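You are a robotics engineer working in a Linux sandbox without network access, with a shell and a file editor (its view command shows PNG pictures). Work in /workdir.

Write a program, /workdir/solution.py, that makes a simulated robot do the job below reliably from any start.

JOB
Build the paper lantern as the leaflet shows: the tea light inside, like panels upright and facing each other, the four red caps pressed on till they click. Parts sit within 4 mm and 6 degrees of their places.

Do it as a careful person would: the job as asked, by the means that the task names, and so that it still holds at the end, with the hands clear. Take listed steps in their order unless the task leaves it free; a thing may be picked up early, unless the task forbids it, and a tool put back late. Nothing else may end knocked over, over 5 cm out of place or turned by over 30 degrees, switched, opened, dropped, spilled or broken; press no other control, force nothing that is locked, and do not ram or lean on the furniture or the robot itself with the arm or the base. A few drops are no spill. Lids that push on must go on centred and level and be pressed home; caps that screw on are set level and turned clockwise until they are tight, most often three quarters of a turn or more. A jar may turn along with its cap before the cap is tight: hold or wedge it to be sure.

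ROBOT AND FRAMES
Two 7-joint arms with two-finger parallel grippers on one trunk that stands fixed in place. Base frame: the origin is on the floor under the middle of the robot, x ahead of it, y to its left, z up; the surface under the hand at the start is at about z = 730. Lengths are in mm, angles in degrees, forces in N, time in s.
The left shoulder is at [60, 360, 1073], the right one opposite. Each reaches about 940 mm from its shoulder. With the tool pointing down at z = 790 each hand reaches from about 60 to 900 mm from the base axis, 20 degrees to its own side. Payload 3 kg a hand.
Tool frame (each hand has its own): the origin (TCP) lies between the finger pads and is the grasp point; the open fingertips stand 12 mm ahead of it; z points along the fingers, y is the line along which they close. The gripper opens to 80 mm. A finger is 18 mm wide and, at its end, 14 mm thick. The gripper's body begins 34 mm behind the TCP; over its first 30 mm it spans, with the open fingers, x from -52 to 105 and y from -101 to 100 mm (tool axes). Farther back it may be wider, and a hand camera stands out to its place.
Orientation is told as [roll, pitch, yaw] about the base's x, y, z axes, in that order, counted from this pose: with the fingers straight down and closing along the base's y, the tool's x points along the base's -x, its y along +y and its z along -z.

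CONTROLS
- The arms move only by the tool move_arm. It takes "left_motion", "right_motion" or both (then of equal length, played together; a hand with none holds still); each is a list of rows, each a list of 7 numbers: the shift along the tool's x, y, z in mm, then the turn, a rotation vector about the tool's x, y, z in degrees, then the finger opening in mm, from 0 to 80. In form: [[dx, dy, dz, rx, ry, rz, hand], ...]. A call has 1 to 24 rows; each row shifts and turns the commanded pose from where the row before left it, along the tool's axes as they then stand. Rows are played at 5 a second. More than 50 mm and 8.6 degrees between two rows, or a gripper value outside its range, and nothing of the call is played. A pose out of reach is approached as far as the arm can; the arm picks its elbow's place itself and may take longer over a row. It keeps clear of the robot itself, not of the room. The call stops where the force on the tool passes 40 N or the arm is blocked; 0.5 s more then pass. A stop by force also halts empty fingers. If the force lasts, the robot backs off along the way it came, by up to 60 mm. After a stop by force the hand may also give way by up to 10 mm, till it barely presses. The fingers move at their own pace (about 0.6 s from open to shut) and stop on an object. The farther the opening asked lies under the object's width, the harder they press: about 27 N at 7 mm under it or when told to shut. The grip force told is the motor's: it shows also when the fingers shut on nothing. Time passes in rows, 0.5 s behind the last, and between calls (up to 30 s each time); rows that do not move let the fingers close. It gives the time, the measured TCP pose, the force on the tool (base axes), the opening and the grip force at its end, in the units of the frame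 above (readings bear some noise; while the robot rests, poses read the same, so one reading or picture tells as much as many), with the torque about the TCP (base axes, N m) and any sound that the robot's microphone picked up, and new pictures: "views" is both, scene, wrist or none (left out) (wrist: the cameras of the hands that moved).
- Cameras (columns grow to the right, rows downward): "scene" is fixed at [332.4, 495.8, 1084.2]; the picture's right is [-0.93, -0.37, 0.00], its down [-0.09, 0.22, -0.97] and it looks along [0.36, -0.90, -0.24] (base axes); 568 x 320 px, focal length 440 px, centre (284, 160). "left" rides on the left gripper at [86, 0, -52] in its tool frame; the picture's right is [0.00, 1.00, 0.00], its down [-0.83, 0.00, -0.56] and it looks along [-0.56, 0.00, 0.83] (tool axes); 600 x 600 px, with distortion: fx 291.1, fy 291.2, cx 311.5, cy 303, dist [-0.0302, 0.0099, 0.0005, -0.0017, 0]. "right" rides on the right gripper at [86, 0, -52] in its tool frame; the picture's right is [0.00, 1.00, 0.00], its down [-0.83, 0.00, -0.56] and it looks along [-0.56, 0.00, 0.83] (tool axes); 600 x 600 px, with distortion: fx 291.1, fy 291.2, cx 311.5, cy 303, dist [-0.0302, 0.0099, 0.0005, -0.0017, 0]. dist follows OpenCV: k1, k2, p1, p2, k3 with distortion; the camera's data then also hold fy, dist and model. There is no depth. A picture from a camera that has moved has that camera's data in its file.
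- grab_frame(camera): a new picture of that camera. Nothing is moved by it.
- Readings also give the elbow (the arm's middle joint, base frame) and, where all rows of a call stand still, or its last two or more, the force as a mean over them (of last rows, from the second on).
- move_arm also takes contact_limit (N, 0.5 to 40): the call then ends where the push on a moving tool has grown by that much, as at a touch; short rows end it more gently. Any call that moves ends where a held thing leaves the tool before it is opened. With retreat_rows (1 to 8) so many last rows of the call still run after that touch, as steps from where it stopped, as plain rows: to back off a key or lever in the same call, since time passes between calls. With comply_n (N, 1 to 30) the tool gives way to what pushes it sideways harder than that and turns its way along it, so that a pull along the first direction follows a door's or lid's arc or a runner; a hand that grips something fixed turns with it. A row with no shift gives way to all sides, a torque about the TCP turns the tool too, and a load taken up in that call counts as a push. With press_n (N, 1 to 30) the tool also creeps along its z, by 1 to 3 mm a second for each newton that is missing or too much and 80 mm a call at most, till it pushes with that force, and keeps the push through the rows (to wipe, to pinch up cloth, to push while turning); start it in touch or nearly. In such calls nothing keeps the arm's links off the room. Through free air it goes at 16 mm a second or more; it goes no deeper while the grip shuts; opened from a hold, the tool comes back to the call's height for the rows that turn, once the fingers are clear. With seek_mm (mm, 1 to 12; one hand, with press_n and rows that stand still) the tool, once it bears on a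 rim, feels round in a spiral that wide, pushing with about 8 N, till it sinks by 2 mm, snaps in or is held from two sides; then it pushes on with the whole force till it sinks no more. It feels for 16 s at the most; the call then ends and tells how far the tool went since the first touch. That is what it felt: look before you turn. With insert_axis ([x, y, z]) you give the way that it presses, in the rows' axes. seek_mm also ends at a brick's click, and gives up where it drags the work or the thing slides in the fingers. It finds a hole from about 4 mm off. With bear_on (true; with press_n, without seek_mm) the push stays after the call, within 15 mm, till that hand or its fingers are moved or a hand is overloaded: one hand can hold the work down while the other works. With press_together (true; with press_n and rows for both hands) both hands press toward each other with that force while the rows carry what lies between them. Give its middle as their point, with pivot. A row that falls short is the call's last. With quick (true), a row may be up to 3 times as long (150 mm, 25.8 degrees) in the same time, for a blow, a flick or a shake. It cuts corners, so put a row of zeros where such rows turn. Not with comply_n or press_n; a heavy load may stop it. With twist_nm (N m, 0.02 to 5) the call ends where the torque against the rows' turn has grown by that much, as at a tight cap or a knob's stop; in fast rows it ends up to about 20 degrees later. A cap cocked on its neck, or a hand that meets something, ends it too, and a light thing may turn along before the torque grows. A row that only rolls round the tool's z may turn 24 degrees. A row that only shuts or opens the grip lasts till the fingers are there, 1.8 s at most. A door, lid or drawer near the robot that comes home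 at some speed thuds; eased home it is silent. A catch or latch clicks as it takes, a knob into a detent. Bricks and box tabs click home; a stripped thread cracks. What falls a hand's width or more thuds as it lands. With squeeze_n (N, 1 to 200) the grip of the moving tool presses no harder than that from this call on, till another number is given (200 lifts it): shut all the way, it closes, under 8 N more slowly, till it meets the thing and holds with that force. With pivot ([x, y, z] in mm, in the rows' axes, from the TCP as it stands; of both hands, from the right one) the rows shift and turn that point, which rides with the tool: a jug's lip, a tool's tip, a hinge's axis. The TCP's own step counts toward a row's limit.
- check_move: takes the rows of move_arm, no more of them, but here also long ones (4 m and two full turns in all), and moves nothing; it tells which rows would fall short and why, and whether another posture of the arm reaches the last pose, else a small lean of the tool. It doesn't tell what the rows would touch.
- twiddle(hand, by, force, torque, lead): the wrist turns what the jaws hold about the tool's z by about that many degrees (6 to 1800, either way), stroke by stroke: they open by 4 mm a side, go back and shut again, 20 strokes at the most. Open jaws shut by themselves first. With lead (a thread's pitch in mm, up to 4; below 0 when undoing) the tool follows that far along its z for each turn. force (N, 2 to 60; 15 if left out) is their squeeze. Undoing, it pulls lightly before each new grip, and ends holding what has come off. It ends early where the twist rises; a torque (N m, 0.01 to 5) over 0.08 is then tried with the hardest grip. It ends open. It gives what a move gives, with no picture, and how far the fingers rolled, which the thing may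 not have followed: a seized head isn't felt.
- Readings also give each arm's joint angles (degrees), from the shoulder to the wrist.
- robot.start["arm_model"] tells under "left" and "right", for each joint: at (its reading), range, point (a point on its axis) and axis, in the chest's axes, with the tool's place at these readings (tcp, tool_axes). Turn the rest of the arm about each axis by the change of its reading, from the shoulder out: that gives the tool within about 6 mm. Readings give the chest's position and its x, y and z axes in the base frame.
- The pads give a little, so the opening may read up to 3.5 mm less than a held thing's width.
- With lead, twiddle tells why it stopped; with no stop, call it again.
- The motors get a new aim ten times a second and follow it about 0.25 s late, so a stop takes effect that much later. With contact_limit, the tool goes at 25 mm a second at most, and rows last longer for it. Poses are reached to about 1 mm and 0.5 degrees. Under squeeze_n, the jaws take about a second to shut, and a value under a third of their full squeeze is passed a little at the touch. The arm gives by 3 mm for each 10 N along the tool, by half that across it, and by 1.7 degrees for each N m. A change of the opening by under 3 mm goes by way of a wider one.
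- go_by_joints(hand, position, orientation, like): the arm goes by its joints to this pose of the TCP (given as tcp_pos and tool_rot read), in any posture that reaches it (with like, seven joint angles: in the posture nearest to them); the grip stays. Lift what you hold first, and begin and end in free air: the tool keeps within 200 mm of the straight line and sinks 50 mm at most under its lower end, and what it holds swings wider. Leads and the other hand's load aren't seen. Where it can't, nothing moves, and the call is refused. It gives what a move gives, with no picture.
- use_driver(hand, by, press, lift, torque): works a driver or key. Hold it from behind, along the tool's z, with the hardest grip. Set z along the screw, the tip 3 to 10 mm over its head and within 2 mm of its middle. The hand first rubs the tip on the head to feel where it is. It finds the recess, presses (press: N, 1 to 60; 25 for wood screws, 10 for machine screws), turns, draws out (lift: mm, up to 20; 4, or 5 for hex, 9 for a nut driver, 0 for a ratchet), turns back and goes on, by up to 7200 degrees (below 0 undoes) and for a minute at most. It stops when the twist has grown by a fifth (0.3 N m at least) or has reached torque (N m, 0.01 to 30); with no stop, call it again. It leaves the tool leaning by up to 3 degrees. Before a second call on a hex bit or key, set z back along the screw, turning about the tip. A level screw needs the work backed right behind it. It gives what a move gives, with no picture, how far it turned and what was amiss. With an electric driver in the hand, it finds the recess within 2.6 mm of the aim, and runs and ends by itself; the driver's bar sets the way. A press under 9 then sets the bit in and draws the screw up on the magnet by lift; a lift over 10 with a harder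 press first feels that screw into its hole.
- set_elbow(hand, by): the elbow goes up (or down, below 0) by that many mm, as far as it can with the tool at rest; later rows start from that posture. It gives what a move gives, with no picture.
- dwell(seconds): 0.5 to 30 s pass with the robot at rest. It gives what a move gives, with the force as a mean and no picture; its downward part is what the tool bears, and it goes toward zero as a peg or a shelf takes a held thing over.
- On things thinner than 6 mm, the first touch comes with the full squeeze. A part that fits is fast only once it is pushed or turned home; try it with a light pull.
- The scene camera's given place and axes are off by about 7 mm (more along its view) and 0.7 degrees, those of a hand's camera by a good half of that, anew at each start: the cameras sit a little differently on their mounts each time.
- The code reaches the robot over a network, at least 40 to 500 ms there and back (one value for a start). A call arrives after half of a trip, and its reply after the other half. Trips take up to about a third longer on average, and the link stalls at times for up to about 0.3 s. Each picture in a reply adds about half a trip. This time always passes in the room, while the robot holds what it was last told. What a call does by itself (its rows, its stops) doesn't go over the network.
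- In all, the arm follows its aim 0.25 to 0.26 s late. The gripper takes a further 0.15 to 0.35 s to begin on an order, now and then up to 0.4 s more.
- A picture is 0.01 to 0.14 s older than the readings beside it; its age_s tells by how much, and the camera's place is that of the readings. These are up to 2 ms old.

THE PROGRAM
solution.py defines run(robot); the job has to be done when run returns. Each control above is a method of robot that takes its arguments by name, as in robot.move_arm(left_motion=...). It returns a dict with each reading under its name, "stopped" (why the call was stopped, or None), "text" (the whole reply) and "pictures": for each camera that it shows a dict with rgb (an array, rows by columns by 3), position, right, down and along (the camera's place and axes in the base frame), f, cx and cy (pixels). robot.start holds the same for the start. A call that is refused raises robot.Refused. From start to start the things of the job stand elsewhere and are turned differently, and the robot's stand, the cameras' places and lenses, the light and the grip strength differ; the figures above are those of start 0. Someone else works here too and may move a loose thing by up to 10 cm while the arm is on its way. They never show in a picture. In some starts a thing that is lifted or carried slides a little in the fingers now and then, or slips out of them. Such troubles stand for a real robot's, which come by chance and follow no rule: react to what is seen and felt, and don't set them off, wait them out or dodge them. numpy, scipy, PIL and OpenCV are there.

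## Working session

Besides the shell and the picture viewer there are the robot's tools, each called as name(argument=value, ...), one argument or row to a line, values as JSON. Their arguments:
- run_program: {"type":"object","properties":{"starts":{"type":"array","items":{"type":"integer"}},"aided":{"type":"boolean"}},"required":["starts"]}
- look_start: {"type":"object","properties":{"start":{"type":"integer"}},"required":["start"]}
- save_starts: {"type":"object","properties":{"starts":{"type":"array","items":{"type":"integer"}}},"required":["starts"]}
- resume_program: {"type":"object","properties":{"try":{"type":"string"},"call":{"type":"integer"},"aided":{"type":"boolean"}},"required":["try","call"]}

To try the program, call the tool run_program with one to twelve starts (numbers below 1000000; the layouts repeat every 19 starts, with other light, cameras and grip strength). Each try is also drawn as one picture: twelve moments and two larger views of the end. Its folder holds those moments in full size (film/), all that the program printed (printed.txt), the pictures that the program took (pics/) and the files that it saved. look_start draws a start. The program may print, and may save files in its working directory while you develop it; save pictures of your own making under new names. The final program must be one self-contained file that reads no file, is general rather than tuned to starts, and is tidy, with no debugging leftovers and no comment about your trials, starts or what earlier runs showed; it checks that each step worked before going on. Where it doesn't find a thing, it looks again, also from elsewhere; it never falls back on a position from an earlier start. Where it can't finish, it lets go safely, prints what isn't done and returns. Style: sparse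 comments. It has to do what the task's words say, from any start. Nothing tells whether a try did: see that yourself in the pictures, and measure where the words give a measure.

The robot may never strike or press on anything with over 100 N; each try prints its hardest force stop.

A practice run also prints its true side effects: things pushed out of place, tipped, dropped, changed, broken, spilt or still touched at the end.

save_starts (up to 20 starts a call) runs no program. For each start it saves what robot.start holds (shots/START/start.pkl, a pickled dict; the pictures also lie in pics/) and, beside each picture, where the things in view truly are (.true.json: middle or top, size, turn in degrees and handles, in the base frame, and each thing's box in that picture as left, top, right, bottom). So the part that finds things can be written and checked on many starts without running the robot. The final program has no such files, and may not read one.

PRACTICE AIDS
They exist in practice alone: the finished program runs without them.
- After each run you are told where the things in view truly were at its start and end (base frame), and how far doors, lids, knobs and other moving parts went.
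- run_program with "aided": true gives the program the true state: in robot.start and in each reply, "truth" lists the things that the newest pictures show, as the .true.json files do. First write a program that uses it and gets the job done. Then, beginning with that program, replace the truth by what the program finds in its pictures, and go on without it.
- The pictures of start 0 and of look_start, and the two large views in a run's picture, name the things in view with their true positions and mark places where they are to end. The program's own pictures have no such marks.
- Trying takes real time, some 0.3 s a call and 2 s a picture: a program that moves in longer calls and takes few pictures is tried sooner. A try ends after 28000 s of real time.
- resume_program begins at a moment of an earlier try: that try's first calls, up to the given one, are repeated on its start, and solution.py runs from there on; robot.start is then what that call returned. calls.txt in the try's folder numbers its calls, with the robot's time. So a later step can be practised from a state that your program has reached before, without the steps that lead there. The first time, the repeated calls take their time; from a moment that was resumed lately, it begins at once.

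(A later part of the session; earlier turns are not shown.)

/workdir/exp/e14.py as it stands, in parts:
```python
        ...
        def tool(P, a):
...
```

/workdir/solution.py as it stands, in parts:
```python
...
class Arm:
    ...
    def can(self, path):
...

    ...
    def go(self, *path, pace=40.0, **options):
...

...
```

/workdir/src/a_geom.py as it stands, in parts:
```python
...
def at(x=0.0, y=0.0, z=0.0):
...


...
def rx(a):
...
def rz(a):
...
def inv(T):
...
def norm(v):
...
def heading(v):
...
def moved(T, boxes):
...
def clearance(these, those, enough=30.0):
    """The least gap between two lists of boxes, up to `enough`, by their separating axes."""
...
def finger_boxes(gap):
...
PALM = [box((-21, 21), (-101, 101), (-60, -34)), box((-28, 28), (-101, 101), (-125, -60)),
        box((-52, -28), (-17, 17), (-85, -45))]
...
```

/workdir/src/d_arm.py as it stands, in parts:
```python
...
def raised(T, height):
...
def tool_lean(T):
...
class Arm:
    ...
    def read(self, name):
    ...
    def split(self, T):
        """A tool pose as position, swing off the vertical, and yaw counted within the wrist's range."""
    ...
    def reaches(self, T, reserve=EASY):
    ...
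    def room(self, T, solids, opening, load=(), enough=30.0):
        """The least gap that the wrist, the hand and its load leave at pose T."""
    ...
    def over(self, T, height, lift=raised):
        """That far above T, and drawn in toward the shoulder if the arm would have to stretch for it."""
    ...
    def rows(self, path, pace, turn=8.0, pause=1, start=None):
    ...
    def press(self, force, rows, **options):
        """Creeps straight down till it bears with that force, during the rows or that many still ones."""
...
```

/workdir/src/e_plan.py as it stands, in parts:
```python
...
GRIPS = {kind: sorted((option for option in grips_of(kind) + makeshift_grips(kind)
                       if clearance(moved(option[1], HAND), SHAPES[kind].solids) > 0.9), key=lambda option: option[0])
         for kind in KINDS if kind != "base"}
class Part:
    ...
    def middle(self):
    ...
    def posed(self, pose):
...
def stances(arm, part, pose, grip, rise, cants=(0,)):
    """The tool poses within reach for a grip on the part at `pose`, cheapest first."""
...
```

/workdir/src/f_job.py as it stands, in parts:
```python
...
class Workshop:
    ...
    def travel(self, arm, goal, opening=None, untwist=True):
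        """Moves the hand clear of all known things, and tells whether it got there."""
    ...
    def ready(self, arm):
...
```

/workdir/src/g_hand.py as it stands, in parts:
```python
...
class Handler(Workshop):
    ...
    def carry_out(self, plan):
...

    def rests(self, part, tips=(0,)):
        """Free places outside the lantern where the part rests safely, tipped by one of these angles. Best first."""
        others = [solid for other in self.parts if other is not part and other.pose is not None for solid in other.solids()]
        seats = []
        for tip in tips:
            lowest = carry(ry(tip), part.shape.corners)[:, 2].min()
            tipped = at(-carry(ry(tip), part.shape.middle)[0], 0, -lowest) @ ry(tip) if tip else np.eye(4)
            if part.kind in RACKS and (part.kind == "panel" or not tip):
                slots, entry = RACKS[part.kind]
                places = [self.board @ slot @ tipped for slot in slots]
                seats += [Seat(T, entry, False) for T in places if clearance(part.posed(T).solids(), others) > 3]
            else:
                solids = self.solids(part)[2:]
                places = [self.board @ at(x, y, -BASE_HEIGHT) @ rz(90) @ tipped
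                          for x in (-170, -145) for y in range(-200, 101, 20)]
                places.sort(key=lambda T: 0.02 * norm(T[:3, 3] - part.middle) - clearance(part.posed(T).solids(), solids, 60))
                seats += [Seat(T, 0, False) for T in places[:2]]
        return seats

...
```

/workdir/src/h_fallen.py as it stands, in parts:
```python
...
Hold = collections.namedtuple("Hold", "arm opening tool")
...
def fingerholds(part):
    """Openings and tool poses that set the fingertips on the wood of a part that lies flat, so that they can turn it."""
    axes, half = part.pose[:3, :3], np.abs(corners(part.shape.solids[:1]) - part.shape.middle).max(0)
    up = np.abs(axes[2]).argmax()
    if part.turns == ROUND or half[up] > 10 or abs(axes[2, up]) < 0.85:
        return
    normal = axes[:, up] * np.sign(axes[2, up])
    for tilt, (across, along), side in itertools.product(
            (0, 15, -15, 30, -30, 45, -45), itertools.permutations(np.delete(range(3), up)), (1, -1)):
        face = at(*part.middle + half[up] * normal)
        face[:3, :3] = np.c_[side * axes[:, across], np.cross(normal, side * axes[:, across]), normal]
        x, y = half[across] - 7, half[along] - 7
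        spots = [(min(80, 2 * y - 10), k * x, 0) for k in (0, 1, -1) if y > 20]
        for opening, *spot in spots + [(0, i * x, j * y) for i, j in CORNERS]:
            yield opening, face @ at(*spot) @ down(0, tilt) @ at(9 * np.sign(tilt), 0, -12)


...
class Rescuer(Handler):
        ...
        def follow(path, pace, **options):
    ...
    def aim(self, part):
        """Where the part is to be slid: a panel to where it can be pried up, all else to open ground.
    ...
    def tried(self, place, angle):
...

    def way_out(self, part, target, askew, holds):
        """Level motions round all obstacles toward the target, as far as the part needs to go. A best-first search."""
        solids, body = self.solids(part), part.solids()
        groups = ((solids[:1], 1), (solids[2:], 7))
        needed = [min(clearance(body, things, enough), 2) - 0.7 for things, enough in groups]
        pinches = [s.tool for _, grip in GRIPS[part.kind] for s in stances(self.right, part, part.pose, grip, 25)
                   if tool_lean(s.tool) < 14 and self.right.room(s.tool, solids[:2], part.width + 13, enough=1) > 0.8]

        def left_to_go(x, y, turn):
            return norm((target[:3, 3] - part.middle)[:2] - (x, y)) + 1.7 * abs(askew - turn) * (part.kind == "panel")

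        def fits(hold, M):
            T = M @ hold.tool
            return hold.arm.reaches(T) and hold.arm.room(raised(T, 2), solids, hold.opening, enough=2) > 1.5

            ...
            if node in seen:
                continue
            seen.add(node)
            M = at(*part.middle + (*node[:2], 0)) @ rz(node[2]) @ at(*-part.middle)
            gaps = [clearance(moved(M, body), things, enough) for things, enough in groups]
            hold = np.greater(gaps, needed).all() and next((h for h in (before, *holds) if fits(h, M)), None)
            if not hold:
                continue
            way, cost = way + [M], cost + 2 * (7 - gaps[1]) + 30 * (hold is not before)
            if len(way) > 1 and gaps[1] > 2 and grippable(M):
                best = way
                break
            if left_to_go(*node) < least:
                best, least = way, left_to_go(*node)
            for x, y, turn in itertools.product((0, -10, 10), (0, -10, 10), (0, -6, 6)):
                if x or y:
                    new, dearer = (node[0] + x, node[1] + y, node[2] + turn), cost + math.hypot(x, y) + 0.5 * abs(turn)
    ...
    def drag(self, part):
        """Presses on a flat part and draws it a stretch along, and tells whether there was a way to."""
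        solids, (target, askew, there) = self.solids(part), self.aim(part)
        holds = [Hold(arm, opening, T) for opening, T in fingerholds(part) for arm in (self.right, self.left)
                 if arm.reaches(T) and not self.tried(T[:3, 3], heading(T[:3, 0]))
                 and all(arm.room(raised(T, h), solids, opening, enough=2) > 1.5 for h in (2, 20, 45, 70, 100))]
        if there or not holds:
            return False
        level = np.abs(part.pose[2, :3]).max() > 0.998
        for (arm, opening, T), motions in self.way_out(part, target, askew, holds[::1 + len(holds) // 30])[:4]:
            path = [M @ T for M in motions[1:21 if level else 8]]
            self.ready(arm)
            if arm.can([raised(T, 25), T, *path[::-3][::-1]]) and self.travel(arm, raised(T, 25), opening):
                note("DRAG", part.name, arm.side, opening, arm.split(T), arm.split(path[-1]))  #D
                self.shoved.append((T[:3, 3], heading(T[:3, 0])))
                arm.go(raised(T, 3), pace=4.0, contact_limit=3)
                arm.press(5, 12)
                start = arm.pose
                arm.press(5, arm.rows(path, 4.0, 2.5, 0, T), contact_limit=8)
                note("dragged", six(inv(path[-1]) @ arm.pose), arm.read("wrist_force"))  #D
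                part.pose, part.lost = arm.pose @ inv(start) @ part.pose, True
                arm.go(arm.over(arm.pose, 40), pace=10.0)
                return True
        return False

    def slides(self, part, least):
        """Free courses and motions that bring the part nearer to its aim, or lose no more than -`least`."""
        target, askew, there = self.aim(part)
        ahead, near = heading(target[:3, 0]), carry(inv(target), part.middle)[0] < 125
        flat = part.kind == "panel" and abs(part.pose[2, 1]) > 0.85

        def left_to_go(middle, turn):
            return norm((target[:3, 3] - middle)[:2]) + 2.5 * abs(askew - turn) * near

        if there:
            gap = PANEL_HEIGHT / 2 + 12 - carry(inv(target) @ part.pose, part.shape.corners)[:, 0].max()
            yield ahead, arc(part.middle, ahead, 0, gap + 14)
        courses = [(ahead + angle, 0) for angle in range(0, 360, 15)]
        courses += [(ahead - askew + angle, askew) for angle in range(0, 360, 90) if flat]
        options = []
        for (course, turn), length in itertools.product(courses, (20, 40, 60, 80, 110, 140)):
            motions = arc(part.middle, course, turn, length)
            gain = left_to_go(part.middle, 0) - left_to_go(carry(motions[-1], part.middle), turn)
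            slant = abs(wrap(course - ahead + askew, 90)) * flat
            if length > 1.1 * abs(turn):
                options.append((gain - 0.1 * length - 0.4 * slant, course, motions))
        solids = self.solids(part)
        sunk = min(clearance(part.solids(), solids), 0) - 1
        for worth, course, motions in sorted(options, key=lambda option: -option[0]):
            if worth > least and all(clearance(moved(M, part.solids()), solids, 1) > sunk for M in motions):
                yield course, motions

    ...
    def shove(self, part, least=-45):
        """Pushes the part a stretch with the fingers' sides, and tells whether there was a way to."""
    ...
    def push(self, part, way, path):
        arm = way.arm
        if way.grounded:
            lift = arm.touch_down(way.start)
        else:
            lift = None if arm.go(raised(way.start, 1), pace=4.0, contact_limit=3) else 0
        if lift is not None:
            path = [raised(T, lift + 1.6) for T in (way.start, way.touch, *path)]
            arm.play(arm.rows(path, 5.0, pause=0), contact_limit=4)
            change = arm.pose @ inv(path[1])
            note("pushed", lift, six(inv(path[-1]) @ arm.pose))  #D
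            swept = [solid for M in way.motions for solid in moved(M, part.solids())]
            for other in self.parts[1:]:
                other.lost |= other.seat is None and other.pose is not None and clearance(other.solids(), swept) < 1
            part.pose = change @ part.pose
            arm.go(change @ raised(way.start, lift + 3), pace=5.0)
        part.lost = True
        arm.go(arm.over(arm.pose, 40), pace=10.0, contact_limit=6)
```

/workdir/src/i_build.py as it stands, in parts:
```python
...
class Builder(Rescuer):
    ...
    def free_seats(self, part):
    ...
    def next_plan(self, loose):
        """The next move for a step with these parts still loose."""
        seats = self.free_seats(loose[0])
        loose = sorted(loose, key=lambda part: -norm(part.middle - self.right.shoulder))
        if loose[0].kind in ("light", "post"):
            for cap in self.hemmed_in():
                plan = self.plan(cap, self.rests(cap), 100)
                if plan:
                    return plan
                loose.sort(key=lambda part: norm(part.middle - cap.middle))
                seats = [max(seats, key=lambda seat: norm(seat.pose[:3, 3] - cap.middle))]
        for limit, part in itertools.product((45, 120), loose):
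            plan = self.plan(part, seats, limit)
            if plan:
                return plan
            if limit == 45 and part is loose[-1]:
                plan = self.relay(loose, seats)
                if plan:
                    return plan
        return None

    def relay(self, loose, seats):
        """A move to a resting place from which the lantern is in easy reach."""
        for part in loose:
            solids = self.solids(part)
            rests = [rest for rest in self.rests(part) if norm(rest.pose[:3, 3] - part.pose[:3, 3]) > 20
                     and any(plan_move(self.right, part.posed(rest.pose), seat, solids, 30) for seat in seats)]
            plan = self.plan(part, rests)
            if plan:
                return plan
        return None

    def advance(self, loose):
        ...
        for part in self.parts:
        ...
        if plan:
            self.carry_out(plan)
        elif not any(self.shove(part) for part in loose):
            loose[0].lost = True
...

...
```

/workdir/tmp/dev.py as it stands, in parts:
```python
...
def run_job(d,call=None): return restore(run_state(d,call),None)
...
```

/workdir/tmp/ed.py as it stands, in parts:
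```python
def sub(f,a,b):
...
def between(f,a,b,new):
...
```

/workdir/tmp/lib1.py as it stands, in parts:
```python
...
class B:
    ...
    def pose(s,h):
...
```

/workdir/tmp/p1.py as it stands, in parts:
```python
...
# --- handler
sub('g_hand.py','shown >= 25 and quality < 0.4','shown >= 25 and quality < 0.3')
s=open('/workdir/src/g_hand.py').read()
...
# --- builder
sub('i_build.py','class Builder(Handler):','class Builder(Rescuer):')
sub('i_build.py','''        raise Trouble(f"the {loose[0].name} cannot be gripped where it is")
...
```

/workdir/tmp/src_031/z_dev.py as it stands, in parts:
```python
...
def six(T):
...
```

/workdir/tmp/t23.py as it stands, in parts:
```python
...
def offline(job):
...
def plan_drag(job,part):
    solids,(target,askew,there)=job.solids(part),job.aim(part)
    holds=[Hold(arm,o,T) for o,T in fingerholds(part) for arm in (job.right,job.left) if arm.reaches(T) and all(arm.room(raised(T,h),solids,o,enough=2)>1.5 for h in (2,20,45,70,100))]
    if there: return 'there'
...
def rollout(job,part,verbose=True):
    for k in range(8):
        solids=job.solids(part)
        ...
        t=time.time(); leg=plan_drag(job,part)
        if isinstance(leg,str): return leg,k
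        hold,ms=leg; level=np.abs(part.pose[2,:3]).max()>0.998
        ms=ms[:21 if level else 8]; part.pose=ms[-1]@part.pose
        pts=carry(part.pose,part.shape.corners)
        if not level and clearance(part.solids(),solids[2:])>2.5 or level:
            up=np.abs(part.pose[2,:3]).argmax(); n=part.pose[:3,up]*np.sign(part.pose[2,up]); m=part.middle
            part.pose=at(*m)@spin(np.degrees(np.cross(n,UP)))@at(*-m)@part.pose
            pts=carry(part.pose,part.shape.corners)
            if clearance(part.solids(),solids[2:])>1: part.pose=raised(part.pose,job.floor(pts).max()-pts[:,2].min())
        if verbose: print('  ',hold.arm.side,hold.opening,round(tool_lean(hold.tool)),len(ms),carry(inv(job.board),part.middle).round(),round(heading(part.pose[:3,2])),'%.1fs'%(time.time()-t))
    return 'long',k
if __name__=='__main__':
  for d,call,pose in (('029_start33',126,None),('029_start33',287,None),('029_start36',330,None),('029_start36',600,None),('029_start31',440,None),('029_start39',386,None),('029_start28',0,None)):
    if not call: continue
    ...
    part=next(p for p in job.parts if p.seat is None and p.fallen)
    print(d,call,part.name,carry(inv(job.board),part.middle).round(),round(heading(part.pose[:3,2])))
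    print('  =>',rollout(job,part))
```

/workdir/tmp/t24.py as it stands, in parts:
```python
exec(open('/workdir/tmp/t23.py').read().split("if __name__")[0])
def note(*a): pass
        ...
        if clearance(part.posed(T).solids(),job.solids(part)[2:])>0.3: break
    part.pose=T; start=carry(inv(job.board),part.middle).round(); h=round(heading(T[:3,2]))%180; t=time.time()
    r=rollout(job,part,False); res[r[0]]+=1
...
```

```bash
cd /workdir && python3 - <<'E'
import sys,re; sys.path.insert(0,'tmp')
from ed import *
sub('i_build.py','''        if loose[0].kind in ("light", "post"):
''','''        for part in loose:
            if part.fallen and len(seats) > 1:
                seats.remove(min(seats, key=lambda seat: norm(seat.pose[:3, 3] - part.middle)))
        if loose[0].kind in ("light", "post"):
''')
sub('h_fallen.py','''        solids, body = self.solids(part), part.solids()
        groups = ((solids[:1], 1), (solids[2:], 7))
        needed = [min(clearance(body, things, enough), 2) - 0.7 for things, enough in groups]
''','''        caps = [cap for cap in self.caps if cap.seat is None]
        solids, body = self.solids(part, *caps), part.solids()
        groups = ((solids[:1], 1), (solids[2:], 7), ([solid for cap in caps for solid in cap.solids()[::2]], 5))
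        needed = [min(clearance(body, things, enough), 2) - 0.7 for things, enough in groups[:2]] + [-99]
''')
sub('h_fallen.py','''hold.arm.reaches(T) and hold''','''hold.arm.reaches(T, 0) and hold''')
sub('h_fallen.py','''cost + 2 * (7 - gaps[1]) + 30''','''cost + 2 * (7 - gaps[1]) + 12 * (gaps[2] < 5) + 30''')
sub('h_fallen.py','''if arm.reaches(T) and not self.tried''','''if arm.reaches(T, 0) and not self.tried''')
sub('h_fallen.py','''            path = [M @ T for M in motions[1:21 if level else 8]]
            self.ready(arm)
''','''            motions = motions[:21 if level else 8]
            path = [M @ T for M in motions[1:]]
            swept = [solid for M in motions for solid in moved(M, part.solids() + moved(T, finger_boxes(opening) + PALM))]
            for cap in self.in_the_way(swept, 4):
                plan = cap.kind == "cap" and self.plan(cap, self.rests(cap, avoiding=swept))
                if plan:
                    self.carry_out(plan)
                    return True
            self.ready(arm)
''')
sub('h_fallen.py','''                part.pose, part.lost = arm.pose @ inv(start) @ part.pose, True
''','''                for other in self.in_the_way(swept, 1):
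                    other.lost = True
                part.pose = arm.pose @ inv(start) @ part.pose
''')
sub('h_fallen.py','''            swept = [solid for M in way.motions for solid in moved(M, part.solids())]
            for other in self.parts[1:]:
                other.lost |= other.seat is None and other.pose is not None and clearance(other.solids(), swept) < 1
''','''            for other in self.in_the_way([solid for M in way.motions for solid in moved(M, part.solids())], 1):
                other.lost = True
''')
sub('h_fallen.py','''    def way_out(self''','''    def in_the_way(self, solids, margin):
        return [part for part in self.parts[1:] if part.seat is None and clearance(part.solids(), solids) < margin]

    def way_out(self''')
sub('g_hand.py','def rests(self, part, tips=(0,)):','def rests(self, part, tips=(0,), avoiding=()):')
sub('g_hand.py','''solids = self.solids(part)[2:]
                places''','''solids = [*self.solids(part)[2:], *avoiding]
                places''')
s=open('tmp/t23.py').read()
s=s.replace("if arm.reaches(T) and","if arm.reaches(T,0) and").replace("for k in range(8):","for k in range(12):").replace("""        if isinstance(leg,str): return leg,k
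""","""        if isinstance(leg,str):
            others=[p for p in job.parts if p.name==part.name and p is not part and p.seat is None]
            if leg=='there' or not others: return leg,k
            o=max(others,key=lambda p:p.middle[0]); seats=job.free_seats(o); seats.remove(min(seats,key=lambda s:norm(s.pose[:3,3]-part.middle)))
            o.seat=seats[0]; o.pose=seats[0].pose; continue
        job.shoved.append((leg[0].tool[:3,3],heading(leg[0].tool[:3,0])))
        swept=[s for M in leg[1][:21] for s in moved(M,part.solids())]
        for cap in job.in_the_way(swept,4):
            if cap.kind=='cap': cap.pose=job.rests(cap,avoiding=swept)[0].pose
""").replace("for arm in (job.right,job.left) if","for arm in (job.right,job.left) if not job.tried(T[:3,3],heading(T[:3,0])) and").replace("('029_start39',386,None)","('029_start39',310,None)")
s=s.replace("    print(d,call,part.name","    if call==310: part.pose=at(0,-38)@run_job('runs/'+d,386).parts[job.parts.index(part)].pose\n    print(d,call,part.name")
open('tmp/t23.py','w').write(s)
s=open('tmp/t24.py').read().replace("    part.pose=T;","    else: continue\n    part.pose=T;")
open('tmp/t24.py','w').write(s)
E
python3 tmp/t23.py; (python3 tmp/t24.py 1 post 60 > tmp/o1.txt 2>&1 &) ; timeout 500 python3 tmp/t24.py 1 panel 40; sleep 20; cat tmp/o1.txt
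```

```text
029_start33 126 post [  3.  82. -16.] -179
    way 207 12 226.1 7 16
   right 0 1 3 [-17.  92. -16.] -179 0.4s
    way 185 0 275.8 8 16
    way 427 13 245.4 26 16
   right 0 0 7 [-77.  92. -16.] 175 1.1s
    way 74 5 303.8 21 16
   right 0 30 5 [-117.   72.  -16.] -161 0.3s
  => ('grippable', 4)
029_start33 287 post [  5.  85. -16.] 180
    way 46 7 270.5 26 16
   right 0 0 7 [-55.  85. -16.] 180 0.2s
  => ('grippable', 1)
029_start36 330 post [ 98.  44. -10.] -55
    way 202 24 225.5 18 16
   right 80 1 21 [  68. -136.  -16.] -103 0.3s
  => ('grippable', 1)
029_start36 600 post [ 81. -28. -16.] -79
    way 214 26 107.1 1 16
   right 0 15 21 [ -39. -158.  -16.] -151 0.3s
  => ('grippable', 1)
029_start31 440 blossom panel [133. 369. -27.] 180
    way 26 26 3.6 2 0
   left 0 23 8 [ 63. 389. -24.] 180 0.1s
    way 19 19 3.6 23 0
   left 80 0 19 [-117.  420.  -33.] 180 0.2s
  => ('there', 2)
start38 315 [ 754. -280.] [131. 288. -24.] 15 ('no hold', 1) [131. 288. -24.] 15 0s
start38 440 [ 754. -280.] [134. 270. -24.] 30 ('no way', 2) [-46. 420. -33.] 0 0s
start38 440 [ 754. -280.] [205. 315. -24.] 15 ('no hold', 0) [205. 315. -24.] 15 0s
Counter({'there': 31, 'no hold': 2, 'no way': 1})
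start38 286 [ 754. -280.] [ 95.  42. -16.] 100 ('no hold', 0) [ 95.  42. -16.] 100 1s
start35 143 [ 705. -280.] [ 86. 191. -16.] 94 ('no hold', 2) [ 86. 191. -16.] 94 2sTraceback (most recent call last):
  File "/workdir/tmp/t23.py", line 42, in <module>
    part=next(p for p in job.parts if p.seat is None and p.fallen)
StopIteration
```

```bash
cd /workdir && sleep 30; cat tmp/o1.txt; pgrep -f t24; ls runs/029_start39/check_* | tr '\n' ' '; cat > tmp/t25.py <<'E'
exec(open('/workdir/tmp/t23.py').read().split("if __name__")[0])
job=offline(run_job('runs/029_start39',386)); part=next(p for p in job.parts if p.seat is None and p.fallen)
part.pose=at(0,-38)@part.pose
print(rollout(job,part))
job=offline(run_job('runs/029_start38',440)); part=next(p for p in job.panels if p.seat is None)
part.pose=job.board@at(-46,420,-33)@rz(90)@rx(90)@at(*-part.shape.middle)
t,a,there=job.aim(part); print(six(inv(job.board)@t),a,there,job.board[:3,3]); print(rollout(job,part))
E
python3 tmp/t25.py
```

```text
start38 286 [ 754. -280.] [ 95.  42. -16.] 100 ('no hold', 0) [ 95.  42. -16.] 100 1s
start35 143 [ 705. -280.] [ 86. 191. -16.] 94 ('no hold', 2) [ 86. 191. -16.] 94 2s
start38 209 [ 754. -280.] [ 90.  89. -16.] 87 ('no way', 3) [100.  29. -16.] 105 4s
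start38 209 [ 754. -280.] [ 96. 187. -16.] 108 ('no hold', 2) [ 96. 187. -16.] 108 1s
7193
runs/029_start39/check_0045.pkl runs/029_start39/check_0070.pkl runs/029_start39/check_0096.pkl runs/029_start39/check_0121.pkl runs/029_start39/check_0148.pkl runs/029_start39/check_0162.pkl runs/029_start39/check_0218.pkl runs/029_start39/check_0253.pkl runs/029_start39/check_0271.pkl runs/029_start39/check_0312.pkl runs/029_start39/check_0376.pkl runs/029_start39/check_0386.pkl runs/029_start39/check_0395.pkl runs/029_start39/check_0404.pkl runs/029_start39/check_0413.pkl     way 54 4 173.8 15 0
   left 80 32 4 [ -5. 248.  -5.] 0 0.2s
('no hold', 1)
[-60.  421.5 -35.    0.    0.  -90. ] 4.263256414560601e-14 False [ 753.98 -279.73  764.93]
    way 0 0 -0.9 29 0
('no way', 0)
```

```bash
cd /workdir && pkill -f t24; python3 - <<'E'
import sys,re; sys.path.insert(0,'tmp')
from ed import *
sub('h_fallen.py','for k in (0, 1, -1) if y > 20]','for k in (0, 1, -1, 0.5, -0.5)[:3 + 2 * (x > 20)] if y > 20]')
between('h_fallen.py','''    def in_the_way(self''','''    def slides(self''','''    def in_the_way(self, solids, margin):
        return [part for part in self.parts[1:] if part.seat is None and clearance(part.solids(), solids, margin) < margin]

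    def clear_away(self, part, solids, margin):
        """Moves another loose part that is near these solids well away from them, and tells whether it did."""
        for other in self.in_the_way(solids, margin):
            if other is not part:
                wanted = clearance(other.solids(), solids, margin) + 25
                rests = [rest for rest in self.rests(other, avoiding=solids)
                         if clearance(other.posed(rest.pose).solids(), solids, 100) > wanted]
                plan = self.plan(other, rests)
                if plan:
                    self.carry_out(plan)
                    return True
        return False

    def way_out(self, part, target, askew, holds):
        """Searches for level motions round all obstacles to the target, or to where the part can be gripped.
        Gives each hold with the motions that it can follow."""
        caps = [cap for cap in self.caps if cap.seat is None]
        solids, body = self.solids(part, *caps), part.solids()
        groups = ((solids[:1], 1), (solids[2:], 7), ([solid for cap in caps for solid in cap.solids()[::2]], 5))
        needed = [min(clearance(body, things, enough), 2) - 0.7 for things, enough in groups[:2]] + [-99]
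        pinches = [s.tool for _, grip in GRIPS[part.kind] for s in stances(self.right, part, part.pose, grip, 25)
                   if tool_lean(s.tool) < 14 and self.right.room(s.tool, solids[:2], part.width + 13, enough=1) > 0.8]
        upright = [Hold(self.right, opening, T) for opening, T in itertools.islice(fingerholds(part), 0, 36, 2)]

        def left_to_go(x, y, turn):
            return norm((target[:3, 3] - part.middle)[:2] - (x, y)) + 1.7 * abs(askew - turn) * (part.kind == "panel")

        def fits(hold, M):
            T = M @ hold.tool
            return hold.arm.reaches(T, 0) and hold.arm.room(raised(T, 2), solids, hold.opening, enough=2) > 1.5

        def grippable(M):
            return any(all(self.right.room(raised(M @ T, h), solids[2:], part.width + 13, enough=7) > 6 for h in (0, 50, 100))
                       for T in pinches[::1 + len(pinches) // 12])

        queue, seen, order = [(0, 0, 0, (0, 0, 0), [], holds[0])], set(), itertools.count(1)
        while queue and len(seen) < 4000:
            _, _, cost, node, way, before = heapq.heappop(queue)
            if node in seen:
                continue
            seen.add(node)
            M = at(*part.middle + (*node[:2], 0)) @ rz(node[2]) @ at(*-part.middle)
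            gaps = [clearance(moved(M, body), things, enough) for things, enough in groups]
            choice = [before, *holds] + upright * (len(way) > 2)
            hold = np.greater(gaps, needed).all() and next((h for h in choice if fits(h, M)), None)
            if not hold:
                continue
            way, cost = way + [M], cost + 2 * (7 - gaps[1]) + 12 * (gaps[2] < 5) + 30 * (hold is not before)
            if left_to_go(*node) < 12 or len(way) > 1 and gaps[1] > 2 and grippable(M):
                note("way", len(seen), len(way), len(holds), len(pinches))  #D
                legs = [(hold, list(itertools.takewhile(lambda M: fits(hold, M), way))) for hold in holds]
                return sorted((leg for leg in legs if len(leg[1]) > 1), key=lambda leg: -len(leg[1]))
            for x, y, turn in itertools.product((0, -10, 10), (0, -10, 10), (0, -6, 6)):
                if x or y:
                    new, dearer = (node[0] + x, node[1] + y, node[2] + turn), cost + math.hypot(x, y) + 0.5 * abs(turn)
                    heapq.heappush(queue, (dearer + 2.5 * left_to_go(*new), next(order), dearer, new, way, hold))
        return []

    def drag(self, part):
        """Presses on a flat part and draws it a stretch along, and tells whether there was a way to."""
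        solids, (target, askew, there) = self.solids(part), self.aim(part)
        holds = [Hold(arm, opening, T) for opening, T in fingerholds(part) for arm in (self.right, self.left)
                 if arm.reaches(T, 0) and not self.tried(T[:3, 3], heading(T[:3, 0]))
                 and all(arm.room(raised(T, h), solids, opening, enough=2) > 1.5 for h in (2, 20, 45, 70, 100))]
        if there or not holds:
            return False
        level = np.abs(part.pose[2, :3]).max() > 0.998
        for (arm, opening, T), motions in self.way_out(part, target, askew, holds[::1 + len(holds) // 30])[:4]:
            motions = motions[:21 if level else 9]
            path = [M @ T for M in motions[1:]]
            swept = [solid for M in motions for solid in moved(M, part.solids() + moved(T, finger_boxes(opening)))]
            if self.clear_away(part, swept, 1):
                return True
            self.ready(arm)
            if arm.can([raised(T, 25), T, *path[::-3][::-1]]) and self.travel(arm, raised(T, 25), opening):
                note("DRAG", part.name, arm.side, opening, arm.split(T), arm.split(path[-1]))  #D
                self.shoved.append((T[:3, 3], heading(T[:3, 0])))
                for other in self.in_the_way(swept, 1):
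                    other.lost = True
                arm.go(raised(T, 3), pace=4.0, contact_limit=3)
                arm.press(5, 12)
                start = arm.pose
                arm.press(5, arm.rows(path, 4.0, 2.5, 0, T), contact_limit=8)
                note("dragged", six(inv(path[-1]) @ arm.pose), arm.read("wrist_force"))  #D
                part.pose = arm.pose @ inv(start) @ part.pose
                arm.go(arm.over(arm.pose, 40), pace=10.0)
                return True
        return False

''')
sub('h_fallen.py','if self.clear_away(part, swept, 1):','if self.clear_away(part, swept, 1, self.caps):')
sub('h_fallen.py','''def clear_away(self, part, solids, margin):
        """Moves another loose part that is near these solids well away from them, and tells whether it did."""
        for other in self.in_the_way(solids, margin):
            if other is not part:''','''def clear_away(self, part, solids, margin, others):
        """Moves one of the other parts that is near these solids well away from them, and tells whether it did."""
        for other in self.in_the_way(solids, margin):
            if other is not part and other in others:''')
sub('i_build.py','''        elif not any(self.shove(part) for part in loose):''','''        elif not any(self.clear_away(part, part.solids(), 60, self.parts) or self.shove(part) for part in loose):''')
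s=open('tmp/t23.py').read().replace("else 8]","else 9]").replace(",('029_start39',310,None)",",('029_start39',386,None)")
open('tmp/t23.py','w').write(s)
E
python3 tmp/t23.py; python3 tmp/t25.py;  (timeout 500 python3 tmp/t24.py 1 post 60 > tmp/o1.txt 2>&1 &) ; timeout 400 python3 tmp/t24.py 1 panel 40; sleep 60; cat tmp/o1.txt
```

```text
029_start33 126 post [  3.  82. -16.] -179
    way 207 12 7 16
   right 0 1 3 [-17.  92. -16.] -179 0.5s
    way 367 10 26 16
   right 0 0 6 [-67.  92. -16.] -179 1.0s
    way 104 5 14 16
   right 0 30 5 [-107.   72.  -16.] -155 0.4s
  => ('grippable', 4)
029_start33 287 post [  5.  85. -16.] 180
    way 46 7 26 16
   right 0 0 7 [-55.  85. -16.] 180 0.2s
  => ('grippable', 1)
029_start36 330 post [ 98.  44. -10.] -55
    way 202 24 18 16
   right 80 1 21 [  68. -136.  -16.] -103 0.3s
  => ('grippable', 1)
029_start36 600 post [ 81. -28. -16.] -79
    way 214 26 1 16
   right 0 15 21 [ -39. -158.  -16.] -151 0.4s
  => ('grippable', 1)
029_start31 440 blossom panel [133. 369. -27.] 180
    way 26 26 2 0
   left 0 23 9 [ 53. 389. -24.] 180 0.1s
    way 18 18 21 0
   left 80 0 18 [-117.  420.  -33.] 180 0.3s
  => ('there', 2)
029_start39 386 blossom panel [ -5. 256.  -5.] 0
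    way 35 17 2 0
   left 70.0 12 9 [ -5. 336.  -5.] 0 0.2s
    way 9 9 27 0
   left 80 12 9 [ -5. 416. -33.] 0 0.3s
  => ('there', 2)
    way 53 21 19 0
   left 70.0 12 9 [ -5. 298.  -5.] 0 0.2s
    way 22 13 16 0
   left 70.0 12 9 [ -5. 378. -24.] 0 0.3s
    way 5 5 28 0
   left 80 0 5 [ -5. 418. -33.] 0 0.3s
('there', 3)
[-60.  421.5 -35.    0.    0.  -90. ] 4.263256414560601e-14 False [ 753.98 -279.73  764.93]
    way 2 2 27 0
   right 0 0 2 [-56. 420. -33.] 0 0.3s
('there', 1)
start38 315 [ 754. -280.] [131. 288. -24.] 15 ('no hold', 1) [131. 288. -24.] 15 0s
start38 440 [ 754. -280.] [205. 315. -24.] 15 ('no hold', 0) [205. 315. -24.] 15 0s
Counter({'there': 32, 'no hold': 2})
start38 286 [ 754. -280.] [ 95.  42. -16.] 100 ('no hold', 0) [ 95.  42. -16.] 100 1s
start35 143 [ 705. -280.] [ 86. 191. -16.] 94 ('no hold', 2) [ 86. 191. -16.] 94 1s
start38 209 [ 754. -280.] [ 90.  89. -16.] 87 ('no way', 2) [ 90.  89. -16.] 87 4s
start38 209 [ 754. -280.] [ 96. 187. -16.] 108 ('no hold', 2) [ 96. 187. -16.] 108 1s
```

```bash
cd /workdir && ls && wc -l src/*.py && pgrep -af python | head; tail -5 tmp/o1.txt; cat build.py
```

```text
build.py
exp
pics
runs
shots
solution.py
src
start0
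tmp
   206 src/a_geom.py
   146 src/b_models.py
   318 src/c_vision.py
   244 src/d_arm.py
   140 src/e_plan.py
   349 src/f_job.py
   251 src/g_hand.py
   324 src/h_fallen.py
   168 src/i_build.py
   146 src/z_dev.py
  2292 total
start38 286 [ 754. -280.] [ 95.  42. -16.] 100 ('no hold', 0) [ 95.  42. -16.] 100 1s
start35 143 [ 705. -280.] [ 86. 191. -16.] 94 ('no hold', 2) [ 86. 191. -16.] 94 1s
start38 209 [ 754. -280.] [ 90.  89. -16.] 87 ('no way', 2) [ 90.  89. -16.] 87 4s
start38 209 [ 754. -280.] [ 96. 187. -16.] 108 ('no hold', 2) [ 96. 187. -16.] 108 1s
Counter({'grippable': 56, 'no hold': 3, 'no way': 1})
import glob,sys,zlib,base64
mode=sys.argv[1] if len(sys.argv)>1 else 'dev'
dev=mode!='final'
s=''.join(open(f).read() for f in sorted(glob.glob('/workdir/src/[a-%s]_*.py'%('z' if dev else 'y'))))
if not dev: s=''.join(l for l in s.splitlines(True) if not l.rstrip().endswith('#D'))
if mode=='resume': s+='\n_D["resume"]=%r\n'%base64.b64encode(zlib.compress(open(sys.argv[2],'rb').read()))
for f in sys.argv[3:] if mode=='resume' else sys.argv[2:]: s+=open(f).read()
compile(s,'s','exec'); open('/workdir/solution.py','w').write(s); print(s.count('\n'),'lines')
```

```bash
cd /workdir && cat src/a_geom.py src/b_models.py
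```

```text
"""Builds the paper lantern: tea light, posts, blossom panels, wave panels, top frame, caps.

Poses are 4x4 matrices in the robot's base frame, in mm and degrees. Each part is found
by fitting an edge model of it to the hand cameras' pictures, before and after each move.
"""
import collections
import copy
import functools
import heapq
import itertools
import math

import cv2
import numpy as np
from scipy.ndimage import gaussian_filter1d
from scipy.optimize import least_squares
from scipy.spatial.distance import cdist
from scipy.spatial.transform import Rotation

UP = np.array([0.0, 0.0, 1.0])
CORNERS = ((1, -1), (1, 1), (-1, -1), (-1, 1))

PITCH = 52.0
BASE_HALF, BASE_HEIGHT = 72.0, 26.0
POST_BODY, TENON, PIN = 110.0, 20.0, 17.0
PANEL_HALF, PANEL_HEIGHT = 47.0, 109.0
FRAME_HALF, FRAME_INNER, FRAME_THICK = 66.0, 40.0, 8.0
BOARD_THICK = 9.0


class Trouble(Exception):
    """A step did not work out."""


# ---------------------------------------------------------------- geometry

def at(x=0.0, y=0.0, z=0.0):
    T = np.eye(4)
    T[:3, 3] = x, y, z
    return T


def spin(vector):
    T = np.eye(4)
    T[:3, :3] = cv2.Rodrigues(np.radians(np.asarray(vector, float)))[0]
    return T


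def rx(a):
    return spin((a, 0, 0))


def ry(a):
    return spin((0, a, 0))


def rz(a):
    return spin((0, 0, a))


def inv(T):
    out = np.eye(4)
    out[:3, :3] = T[:3, :3].T
    out[:3, 3] = -T[:3, :3].T @ T[:3, 3]
    return out


def carry(T, points):
    return np.asarray(points, float) @ T[:3, :3].T + T[:3, 3]


def step(x):
    return at(*x[:3]) @ spin(x[3:6])


def steps_of(x):
    T = np.tile(np.eye(4), (len(x), 1, 1))
    T[:, :3, :3], T[:, :3, 3] = Rotation.from_rotvec(x[:, 3:], degrees=True).as_matrix(), x[:, :3]
    return T


def turn_of(T):
    return Rotation.from_matrix(T[:3, :3]).as_rotvec(degrees=True)


def norm(v):
    return float(np.linalg.norm(v))


def unit(v):
    v = np.asarray(v, float)
    return v / (np.linalg.norm(v, axis=-1, keepdims=True) + 1e-30)


def wrap(a, period=360.0):
    return (a + period / 2) % period - period / 2


def heading(v):
    return math.degrees(math.atan2(v[1], v[0]))


def lean(T):
    return math.degrees(math.acos(np.clip(T[2, 2], -1, 1)))


def span(limit, pace):
    n = int(round(limit / pace))
    return np.arange(-n, n + 1) * float(pace)


def down(yaw=0.0, tilt=0.0):
    """Fingers down. The camera rides toward yaw + 180; a positive tilt raises it."""
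    return rz(yaw) @ ry(180 + tilt)


def box(x, y, z, T=None):
    lo, hi = np.array([x, y, z], float).T
    middle = at(*(lo + hi) / 2)
    return (middle if T is None else T @ middle), np.abs(hi - lo) / 2


def moved(T, boxes):
    return [(T @ B, half) for B, half in boxes]


def distances(points, boxes):
    """Each point's distance to the nearest box, below zero inside one."""
    least = np.full(len(points), 1e3)
    for B, half in boxes:
        q = np.abs((points - B[:3, 3]) @ B[:3, :3]) - half
        least = np.minimum(least, np.linalg.norm(np.maximum(q, 0), axis=1) + np.minimum(q.max(1), 0))
    return least


def clearance(these, those, enough=30.0):
    """The least gap between two lists of boxes, up to `enough`, by their separating axes."""
    if not these or not those:
        return enough
    (A, a), (B, b) = (map(np.array, zip(*boxes)) for boxes in (these, those))
    reach_a, reach_b = (np.einsum("nij,nj->ni", np.abs(T[:, :3, :3]), half) for T, half in ((A, a), (B, b)))
    i, j = np.nonzero((np.abs(A[:, None, :3, 3] - B[:, :3, 3]) - reach_a[:, None] - reach_b).max(2) < enough)
    if not len(i):
        return enough
    Ra, Rb = A[i, :3, :3], B[j, :3, :3]
    u, v = Ra.transpose(0, 2, 1), Rb.transpose(0, 2, 1)
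    axes = np.concatenate([u, v, unit(np.cross(u[:, :, None], v[:, None]).reshape(-1, 9, 3) + 1e-9)], 1)
    gaps = (np.abs(axes @ (A[i, :3, 3] - B[j, :3, 3])[..., None])
            - np.abs(axes @ Ra) @ a[i, :, None] - np.abs(axes @ Rb) @ b[j, :, None])
    return min(enough, float(gaps.max(1).min()))


def depths(eye, rays, boxes, grow=0.0):
    """How far each unit ray from the eye goes before it meets a box."""
    out = np.full(len(rays), 1e4)
    for B, half in boxes:
        o = ((eye - B[:3, 3]) @ B[:3, :3])[:, None]
        d = B[:3, :3].T @ rays.T + 1e-12
        a, b = (-half[:, None] - grow - o) / d, (half[:, None] + grow - o) / d
        near, far = np.minimum(a, b).max(0), np.maximum(a, b).min(0)
        out = np.where((near < far) & (far > 0), np.minimum(out, near), out)
    return out


def hidden(eye, points, boxes, grow=0.0, short=0.0):
    """Which points lie behind or in a box as seen from the eye, ignoring the last `short` mm."""
    return depths(eye, unit(points - eye), boxes, grow) < np.linalg.norm(points - eye, axis=1) - short


def patches(boxes, pace):
    """The outside of the boxes in small pieces: their middles, and their normals scaled by their areas."""
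    middles, areas = [], []
    for (i, (B, half)), axis, side in itertools.product(enumerate(boxes), range(3), (-1, 1)):
        counts = np.ceil(2 * half / pace)
        ticks = [(np.arange(n) + 0.5) / n * 2 - 1 for n in counts]
        ticks[axis] = [side]
        points = carry(B, np.array(list(itertools.product(*ticks))) * half)
        outside = distances(points + 0.05 * side * B[:3, axis], boxes) > 0
        points = points[outside & (distances(points, boxes[:i]) > 0.01)]
        middles.append(points)
        areas.append(np.tile(side * B[:3, axis] * np.prod(np.delete(2 * half / counts, axis)), (len(points), 1)))
    return np.vstack(middles), np.vstack(areas)


def corners(boxes):
    return np.vstack([carry(B, np.array(list(itertools.product((-1, 1), repeat=3))) * half) for B, half in boxes])


@functools.lru_cache(64)
def finger_boxes(gap):
    out = []
    for s in (-1, 1):
        g = gap / 2
        out += [box((-9, 9), (s * g, s * (g + 14)), (-5, 12)),
                box((-10, 10), (s * (g + 8), s * (g + 20)), (-14, -5)),
                box((-11, 11), (s * (g + 11), s * (g + 26)), (-34, -14))]
    return out


PALM = [box((-21, 21), (-101, 101), (-60, -34)), box((-28, 28), (-101, 101), (-125, -60)),
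        box((-52, -28), (-17, 17), (-85, -45))]
HAND = PALM + [box((-13, 13), (-18, 18), (-25, 0), at(86, 0, -52) @ ry(-34)),
               box((28, 80), (-7, 7), (-96, -64)),
               box((-44, 44), (-44, 44), (-260, -125)),
               box((-28, 28), (-90, 90), (-150, -125))]
PADDED_HAND = [(B, half + 2) for B, half in HAND]


# ---------------------------------------------------------------- the parts

class Shape:
    """Points on a part's edges, each with its direction and the two faces that meet there."""

    def __init__(self, solids, middle, colour, coloured=None):
        self.solids, self.middle, self.colour = solids, np.array(middle, float), colour
        self.corners = corners(solids)
        self.size = np.linalg.norm(self.corners - self.middle, axis=1).max()
        self.skin, self.areas = patches(coloured or solids, 3 + self.size / 9)
        self.screens = []
        self.rows = []

    def edge(self, a, b, n1, n2, pace=4.0, drawn=False):
        """A drawn edge shows whenever a face of it does, any other only as an outline."""
        a, b = np.array(a, float), np.array(b, float)
        count = max(1, int(round(norm(b - a) / pace)))
        for s in (np.arange(count) + 0.5) / count:
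            self.rows.append([*(a + s * (b - a)), *unit(b - a), *unit(n1), *unit(n2), drawn])

    def square(self, a, b, n1, n2, pace=4.0, drawn=False, turns=(0, 90, 180, 270), centre=(0, 0, 0)):
        for angle in turns:
            R = rz(angle)[:3, :3]
            self.edge(R @ a + centre, R @ b + centre, R @ n1, R @ n2, pace, drawn)

    def lathe(self, profile, pace, drawn=(), facets=32, foot=True):
        """A round body from (radius, height) pairs, bottom to top. Without a foot it grows out of something."""
        def point(i, angle):
            return (profile[i][0] * math.cos(angle), profile[i][0] * math.sin(angle), profile[i][1])

        def normal(i, angle):
            if i < 0 or i >= len(profile) - 1:
                return UP if i >= 0 else -UP
            dr, dz = np.subtract(profile[i + 1], profile[i])
            return (dz * math.cos(angle), dz * math.sin(angle), -dr)

        half = math.pi / facets
        for a, i in itertools.product(np.arange(facets) * 2 * half, range(len(profile))):
            if i or foot:
                self.edge(point(i, a - half), point(i, a + half), normal(i - 1, a), normal(i, a), pace, i in drawn)
            if i < len(profile) - 1:
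                self.edge(point(i, a), point(i + 1, a), normal(i, a - half), normal(i, a + half), pace)

    def done(self):
        rows = np.array(self.rows)
        self.points, self.along, self.n1, self.n2 = (rows[:, i:i + 3] for i in (0, 3, 6, 9))
        self.drawn = rows[:, 12] > 0
        return self


def make_base():
    w = BASE_HALF
    s = Shape([box((-w, w), (-w, w), (-BASE_HEIGHT, 0)), box((-24, 24), (-24, 24), (0, 7))], (0, 0, -3), "brown")
    s.square((w, 3 - w, 0), (w, w - 3, 0), (1, 0, 0), UP, 7.0)
    for sx, sy in CORNERS:
        s.square((6.15, -4.5, 0), (6.15, 4.5, 0), UP, UP, 2.0, True, centre=(sx * PITCH, sy * PITCH, 0))
    return s.done()


def make_post():
    top = POST_BODY
    wood = [box((-10, 10), (-10, 10), (0, top)), box((-5.6, 5.6), (-5.6, 5.6), (-TENON, 0))]
    s = Shape(wood + [box((-3, 3), (-3, 3), (top, top + PIN))], (0, 0, 55), "brown", wood)
    s.screens = wood[:1]
    X = (1, 0, 0)
    s.square((10, 10, 2), (10, 10, top - 2), X, (0, 1, 0), 7.0)
    s.square((5.6, 5.6, 4 - TENON), (5.6, 5.6, -2), X, (0, 1, 0), 3.0)
    for side in (-1, 1):
        s.square((10, 2.6 * side, 3), (10, 2.6 * side, top - 8), X, X, 12.0, True)
        s.square((10, 5.4 * side, top), (10, 9.4 * side, top), X, UP, 1.0, True)
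        s.square((10, 3.4 * side, 0), (10, 9.2 * side, 0), X, -UP, 0.8)
    s.lathe([(3, top + 3), (3, top + PIN - 4), (1, top + PIN)], 1.2, facets=16, foot=False)
    return s.done()


def make_panel():
    w, h, pane, rail = PANEL_HALF, PANEL_HEIGHT, PANEL_HALF - 8, 7.2
    s = Shape([box((-w, w), (-2, 2), (0, h))], (0, 0, h / 2), "paper",
              [box((-pane, pane), (-0.3, 0.3), (rail, h - rail))])
    s.screens = [box((-w, w), (-0.3, 0.3), (0, h))]
    X, Y = np.eye(3)[:2]
    for side in (-1, 1):
        both = dict(turns=(0, 180))
        end, sill = (h, h - rail) if side > 0 else (0, rail)
        s.screens += [box((side * pane, side * w), (-2, 2), (0, h)), box((-w, w), (-2, 2), (end, sill))]
        s.square((w, 2 * side, 2), (w, 2 * side, h - 2), X, side * Y, 5.0, **both)
        s.square((2 - w, 2, end), (w - 2, 2, end), Y, side * UP, 5.0, **both)
        s.square((w, -1.2, end), (w, 1.2, end), X, side * UP, 0.4, **both)
        for y, drawn in ((2, False), (0.3, True)):
            s.square((pane, y * side, 10), (pane, y * side, h - 10), -X, side * Y, 9.0, drawn, **both)
            s.square((3 - pane, y, sill), (pane - 3, y, sill), Y, -side * UP, 9.0, drawn, **both)
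    return s.done()


def make_frame():
    w, i, h = FRAME_HALF, FRAME_INNER, FRAME_THICK
    bars = [box((i, w), (-w, w), (0, h), rz(a)) for a in (0, 90, 180, 270)]
    s = Shape(bars, (0, 0, h / 2), "brown")
    s.screens = bars
    for z, face in ((0, -UP), (h, UP)):
        s.square((w, 3 - w, z), (w, w - 3, z), (1, 0, 0), face, 7.0)
        s.square((i, 3 - i, z), (i, i - 3, z), (-1, 0, 0), face, 7.0)
    for sx, sy in CORNERS:
        s.square((3.8, -0.5, h), (3.8, 0.5, h), UP, UP, 1.0, True, range(0, 360, 30), (sx * PITCH, sy * PITCH, 0))
    return s.done()


def round_solid(radius, height):
    return [box((-0.924 * radius, 0.924 * radius), (-0.383 * radius, 0.383 * radius), (0, height), rz(a))
            for a in (0, 45, 90, 135)]


def make_light():
    s = Shape(round_solid(19, 19.5) + [box((-4, 4), (-4, 4), (19, 36))], (0, 0, 10), "white", round_solid(19, 19.5))
    s.screens = round_solid(18.4, 19) + [box((-2, 2), (-2, 2), (19, 30))]
    s.lathe([(19.1, 0), (19.1, 18), (17.8, 19.5)], 2.0)
    s.lathe([(4.3, 22), (4.35, 25), (3.3, 29), (1.8, 33), (0.5, 35.6)], 2.5, facets=12, foot=False)
    return s.done()


def make_cap():
    s = Shape(round_solid(9, 18), (0, 0, 9), "red")
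    s.lathe([(8.8, 0), (8.8, 11.5), (8.2, 14.5), (6.9, 16.6), (2.7, 18.4)], 1.5)
    return s.done()


SHAPES = dict(base=make_base(), post=make_post(), panel=make_panel(), frame=make_frame(),
              light=make_light(), cap=make_cap())

# The board with its racks and leaflet, in the base's frame: origin on top of the base, leaflet toward +x.
TABLE_TOP = -BASE_HEIGHT - BOARD_THICK
BOARD = box((-200, 335), (-355, 355), (TABLE_TOP, -BASE_HEIGHT))
BOARD_EDGES = ((at(-200, 0, TABLE_TOP), -280, 281), (at(0, 355, TABLE_TOP) @ rz(-90), -140, 121))
TABLE = box((-900, 900), (-1200, 1200), (-200, TABLE_TOP))
POST_SLOTS = [at(-108 + 52 * k, 145, -6) for k in range(4)]
PANEL_SLOTS = [at(-125 + 58 * k, 265, -BASE_HEIGHT) @ rz(90) for k in range(4)]
FRAME_SLOT = at(-30, -260, -14)
RACKS = dict(post=(POST_SLOTS, TENON), panel=(PANEL_SLOTS, 12), frame=([FRAME_SLOT], 0))
LEAFLET = box((0, 60), (-212, 212), (-8, 310), at(138, 0, -21) @ ry(30))
BACKDROP = box((280, 300), (-1200, 1200), (-200, 900))
STANDS = [box((-130, 70), (128, 162), (-BASE_HEIGHT, -6)),
          *(box((-55, 55), (-8, 8), (0, 12), slot) for slot in PANEL_SLOTS),
          *(box((-76, 76), (24 * s, 32 * s), (-12, 0), FRAME_SLOT) for s in (-1, 1))]
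FIXTURES = [BOARD, TABLE, LEAFLET, *STANDS]
```

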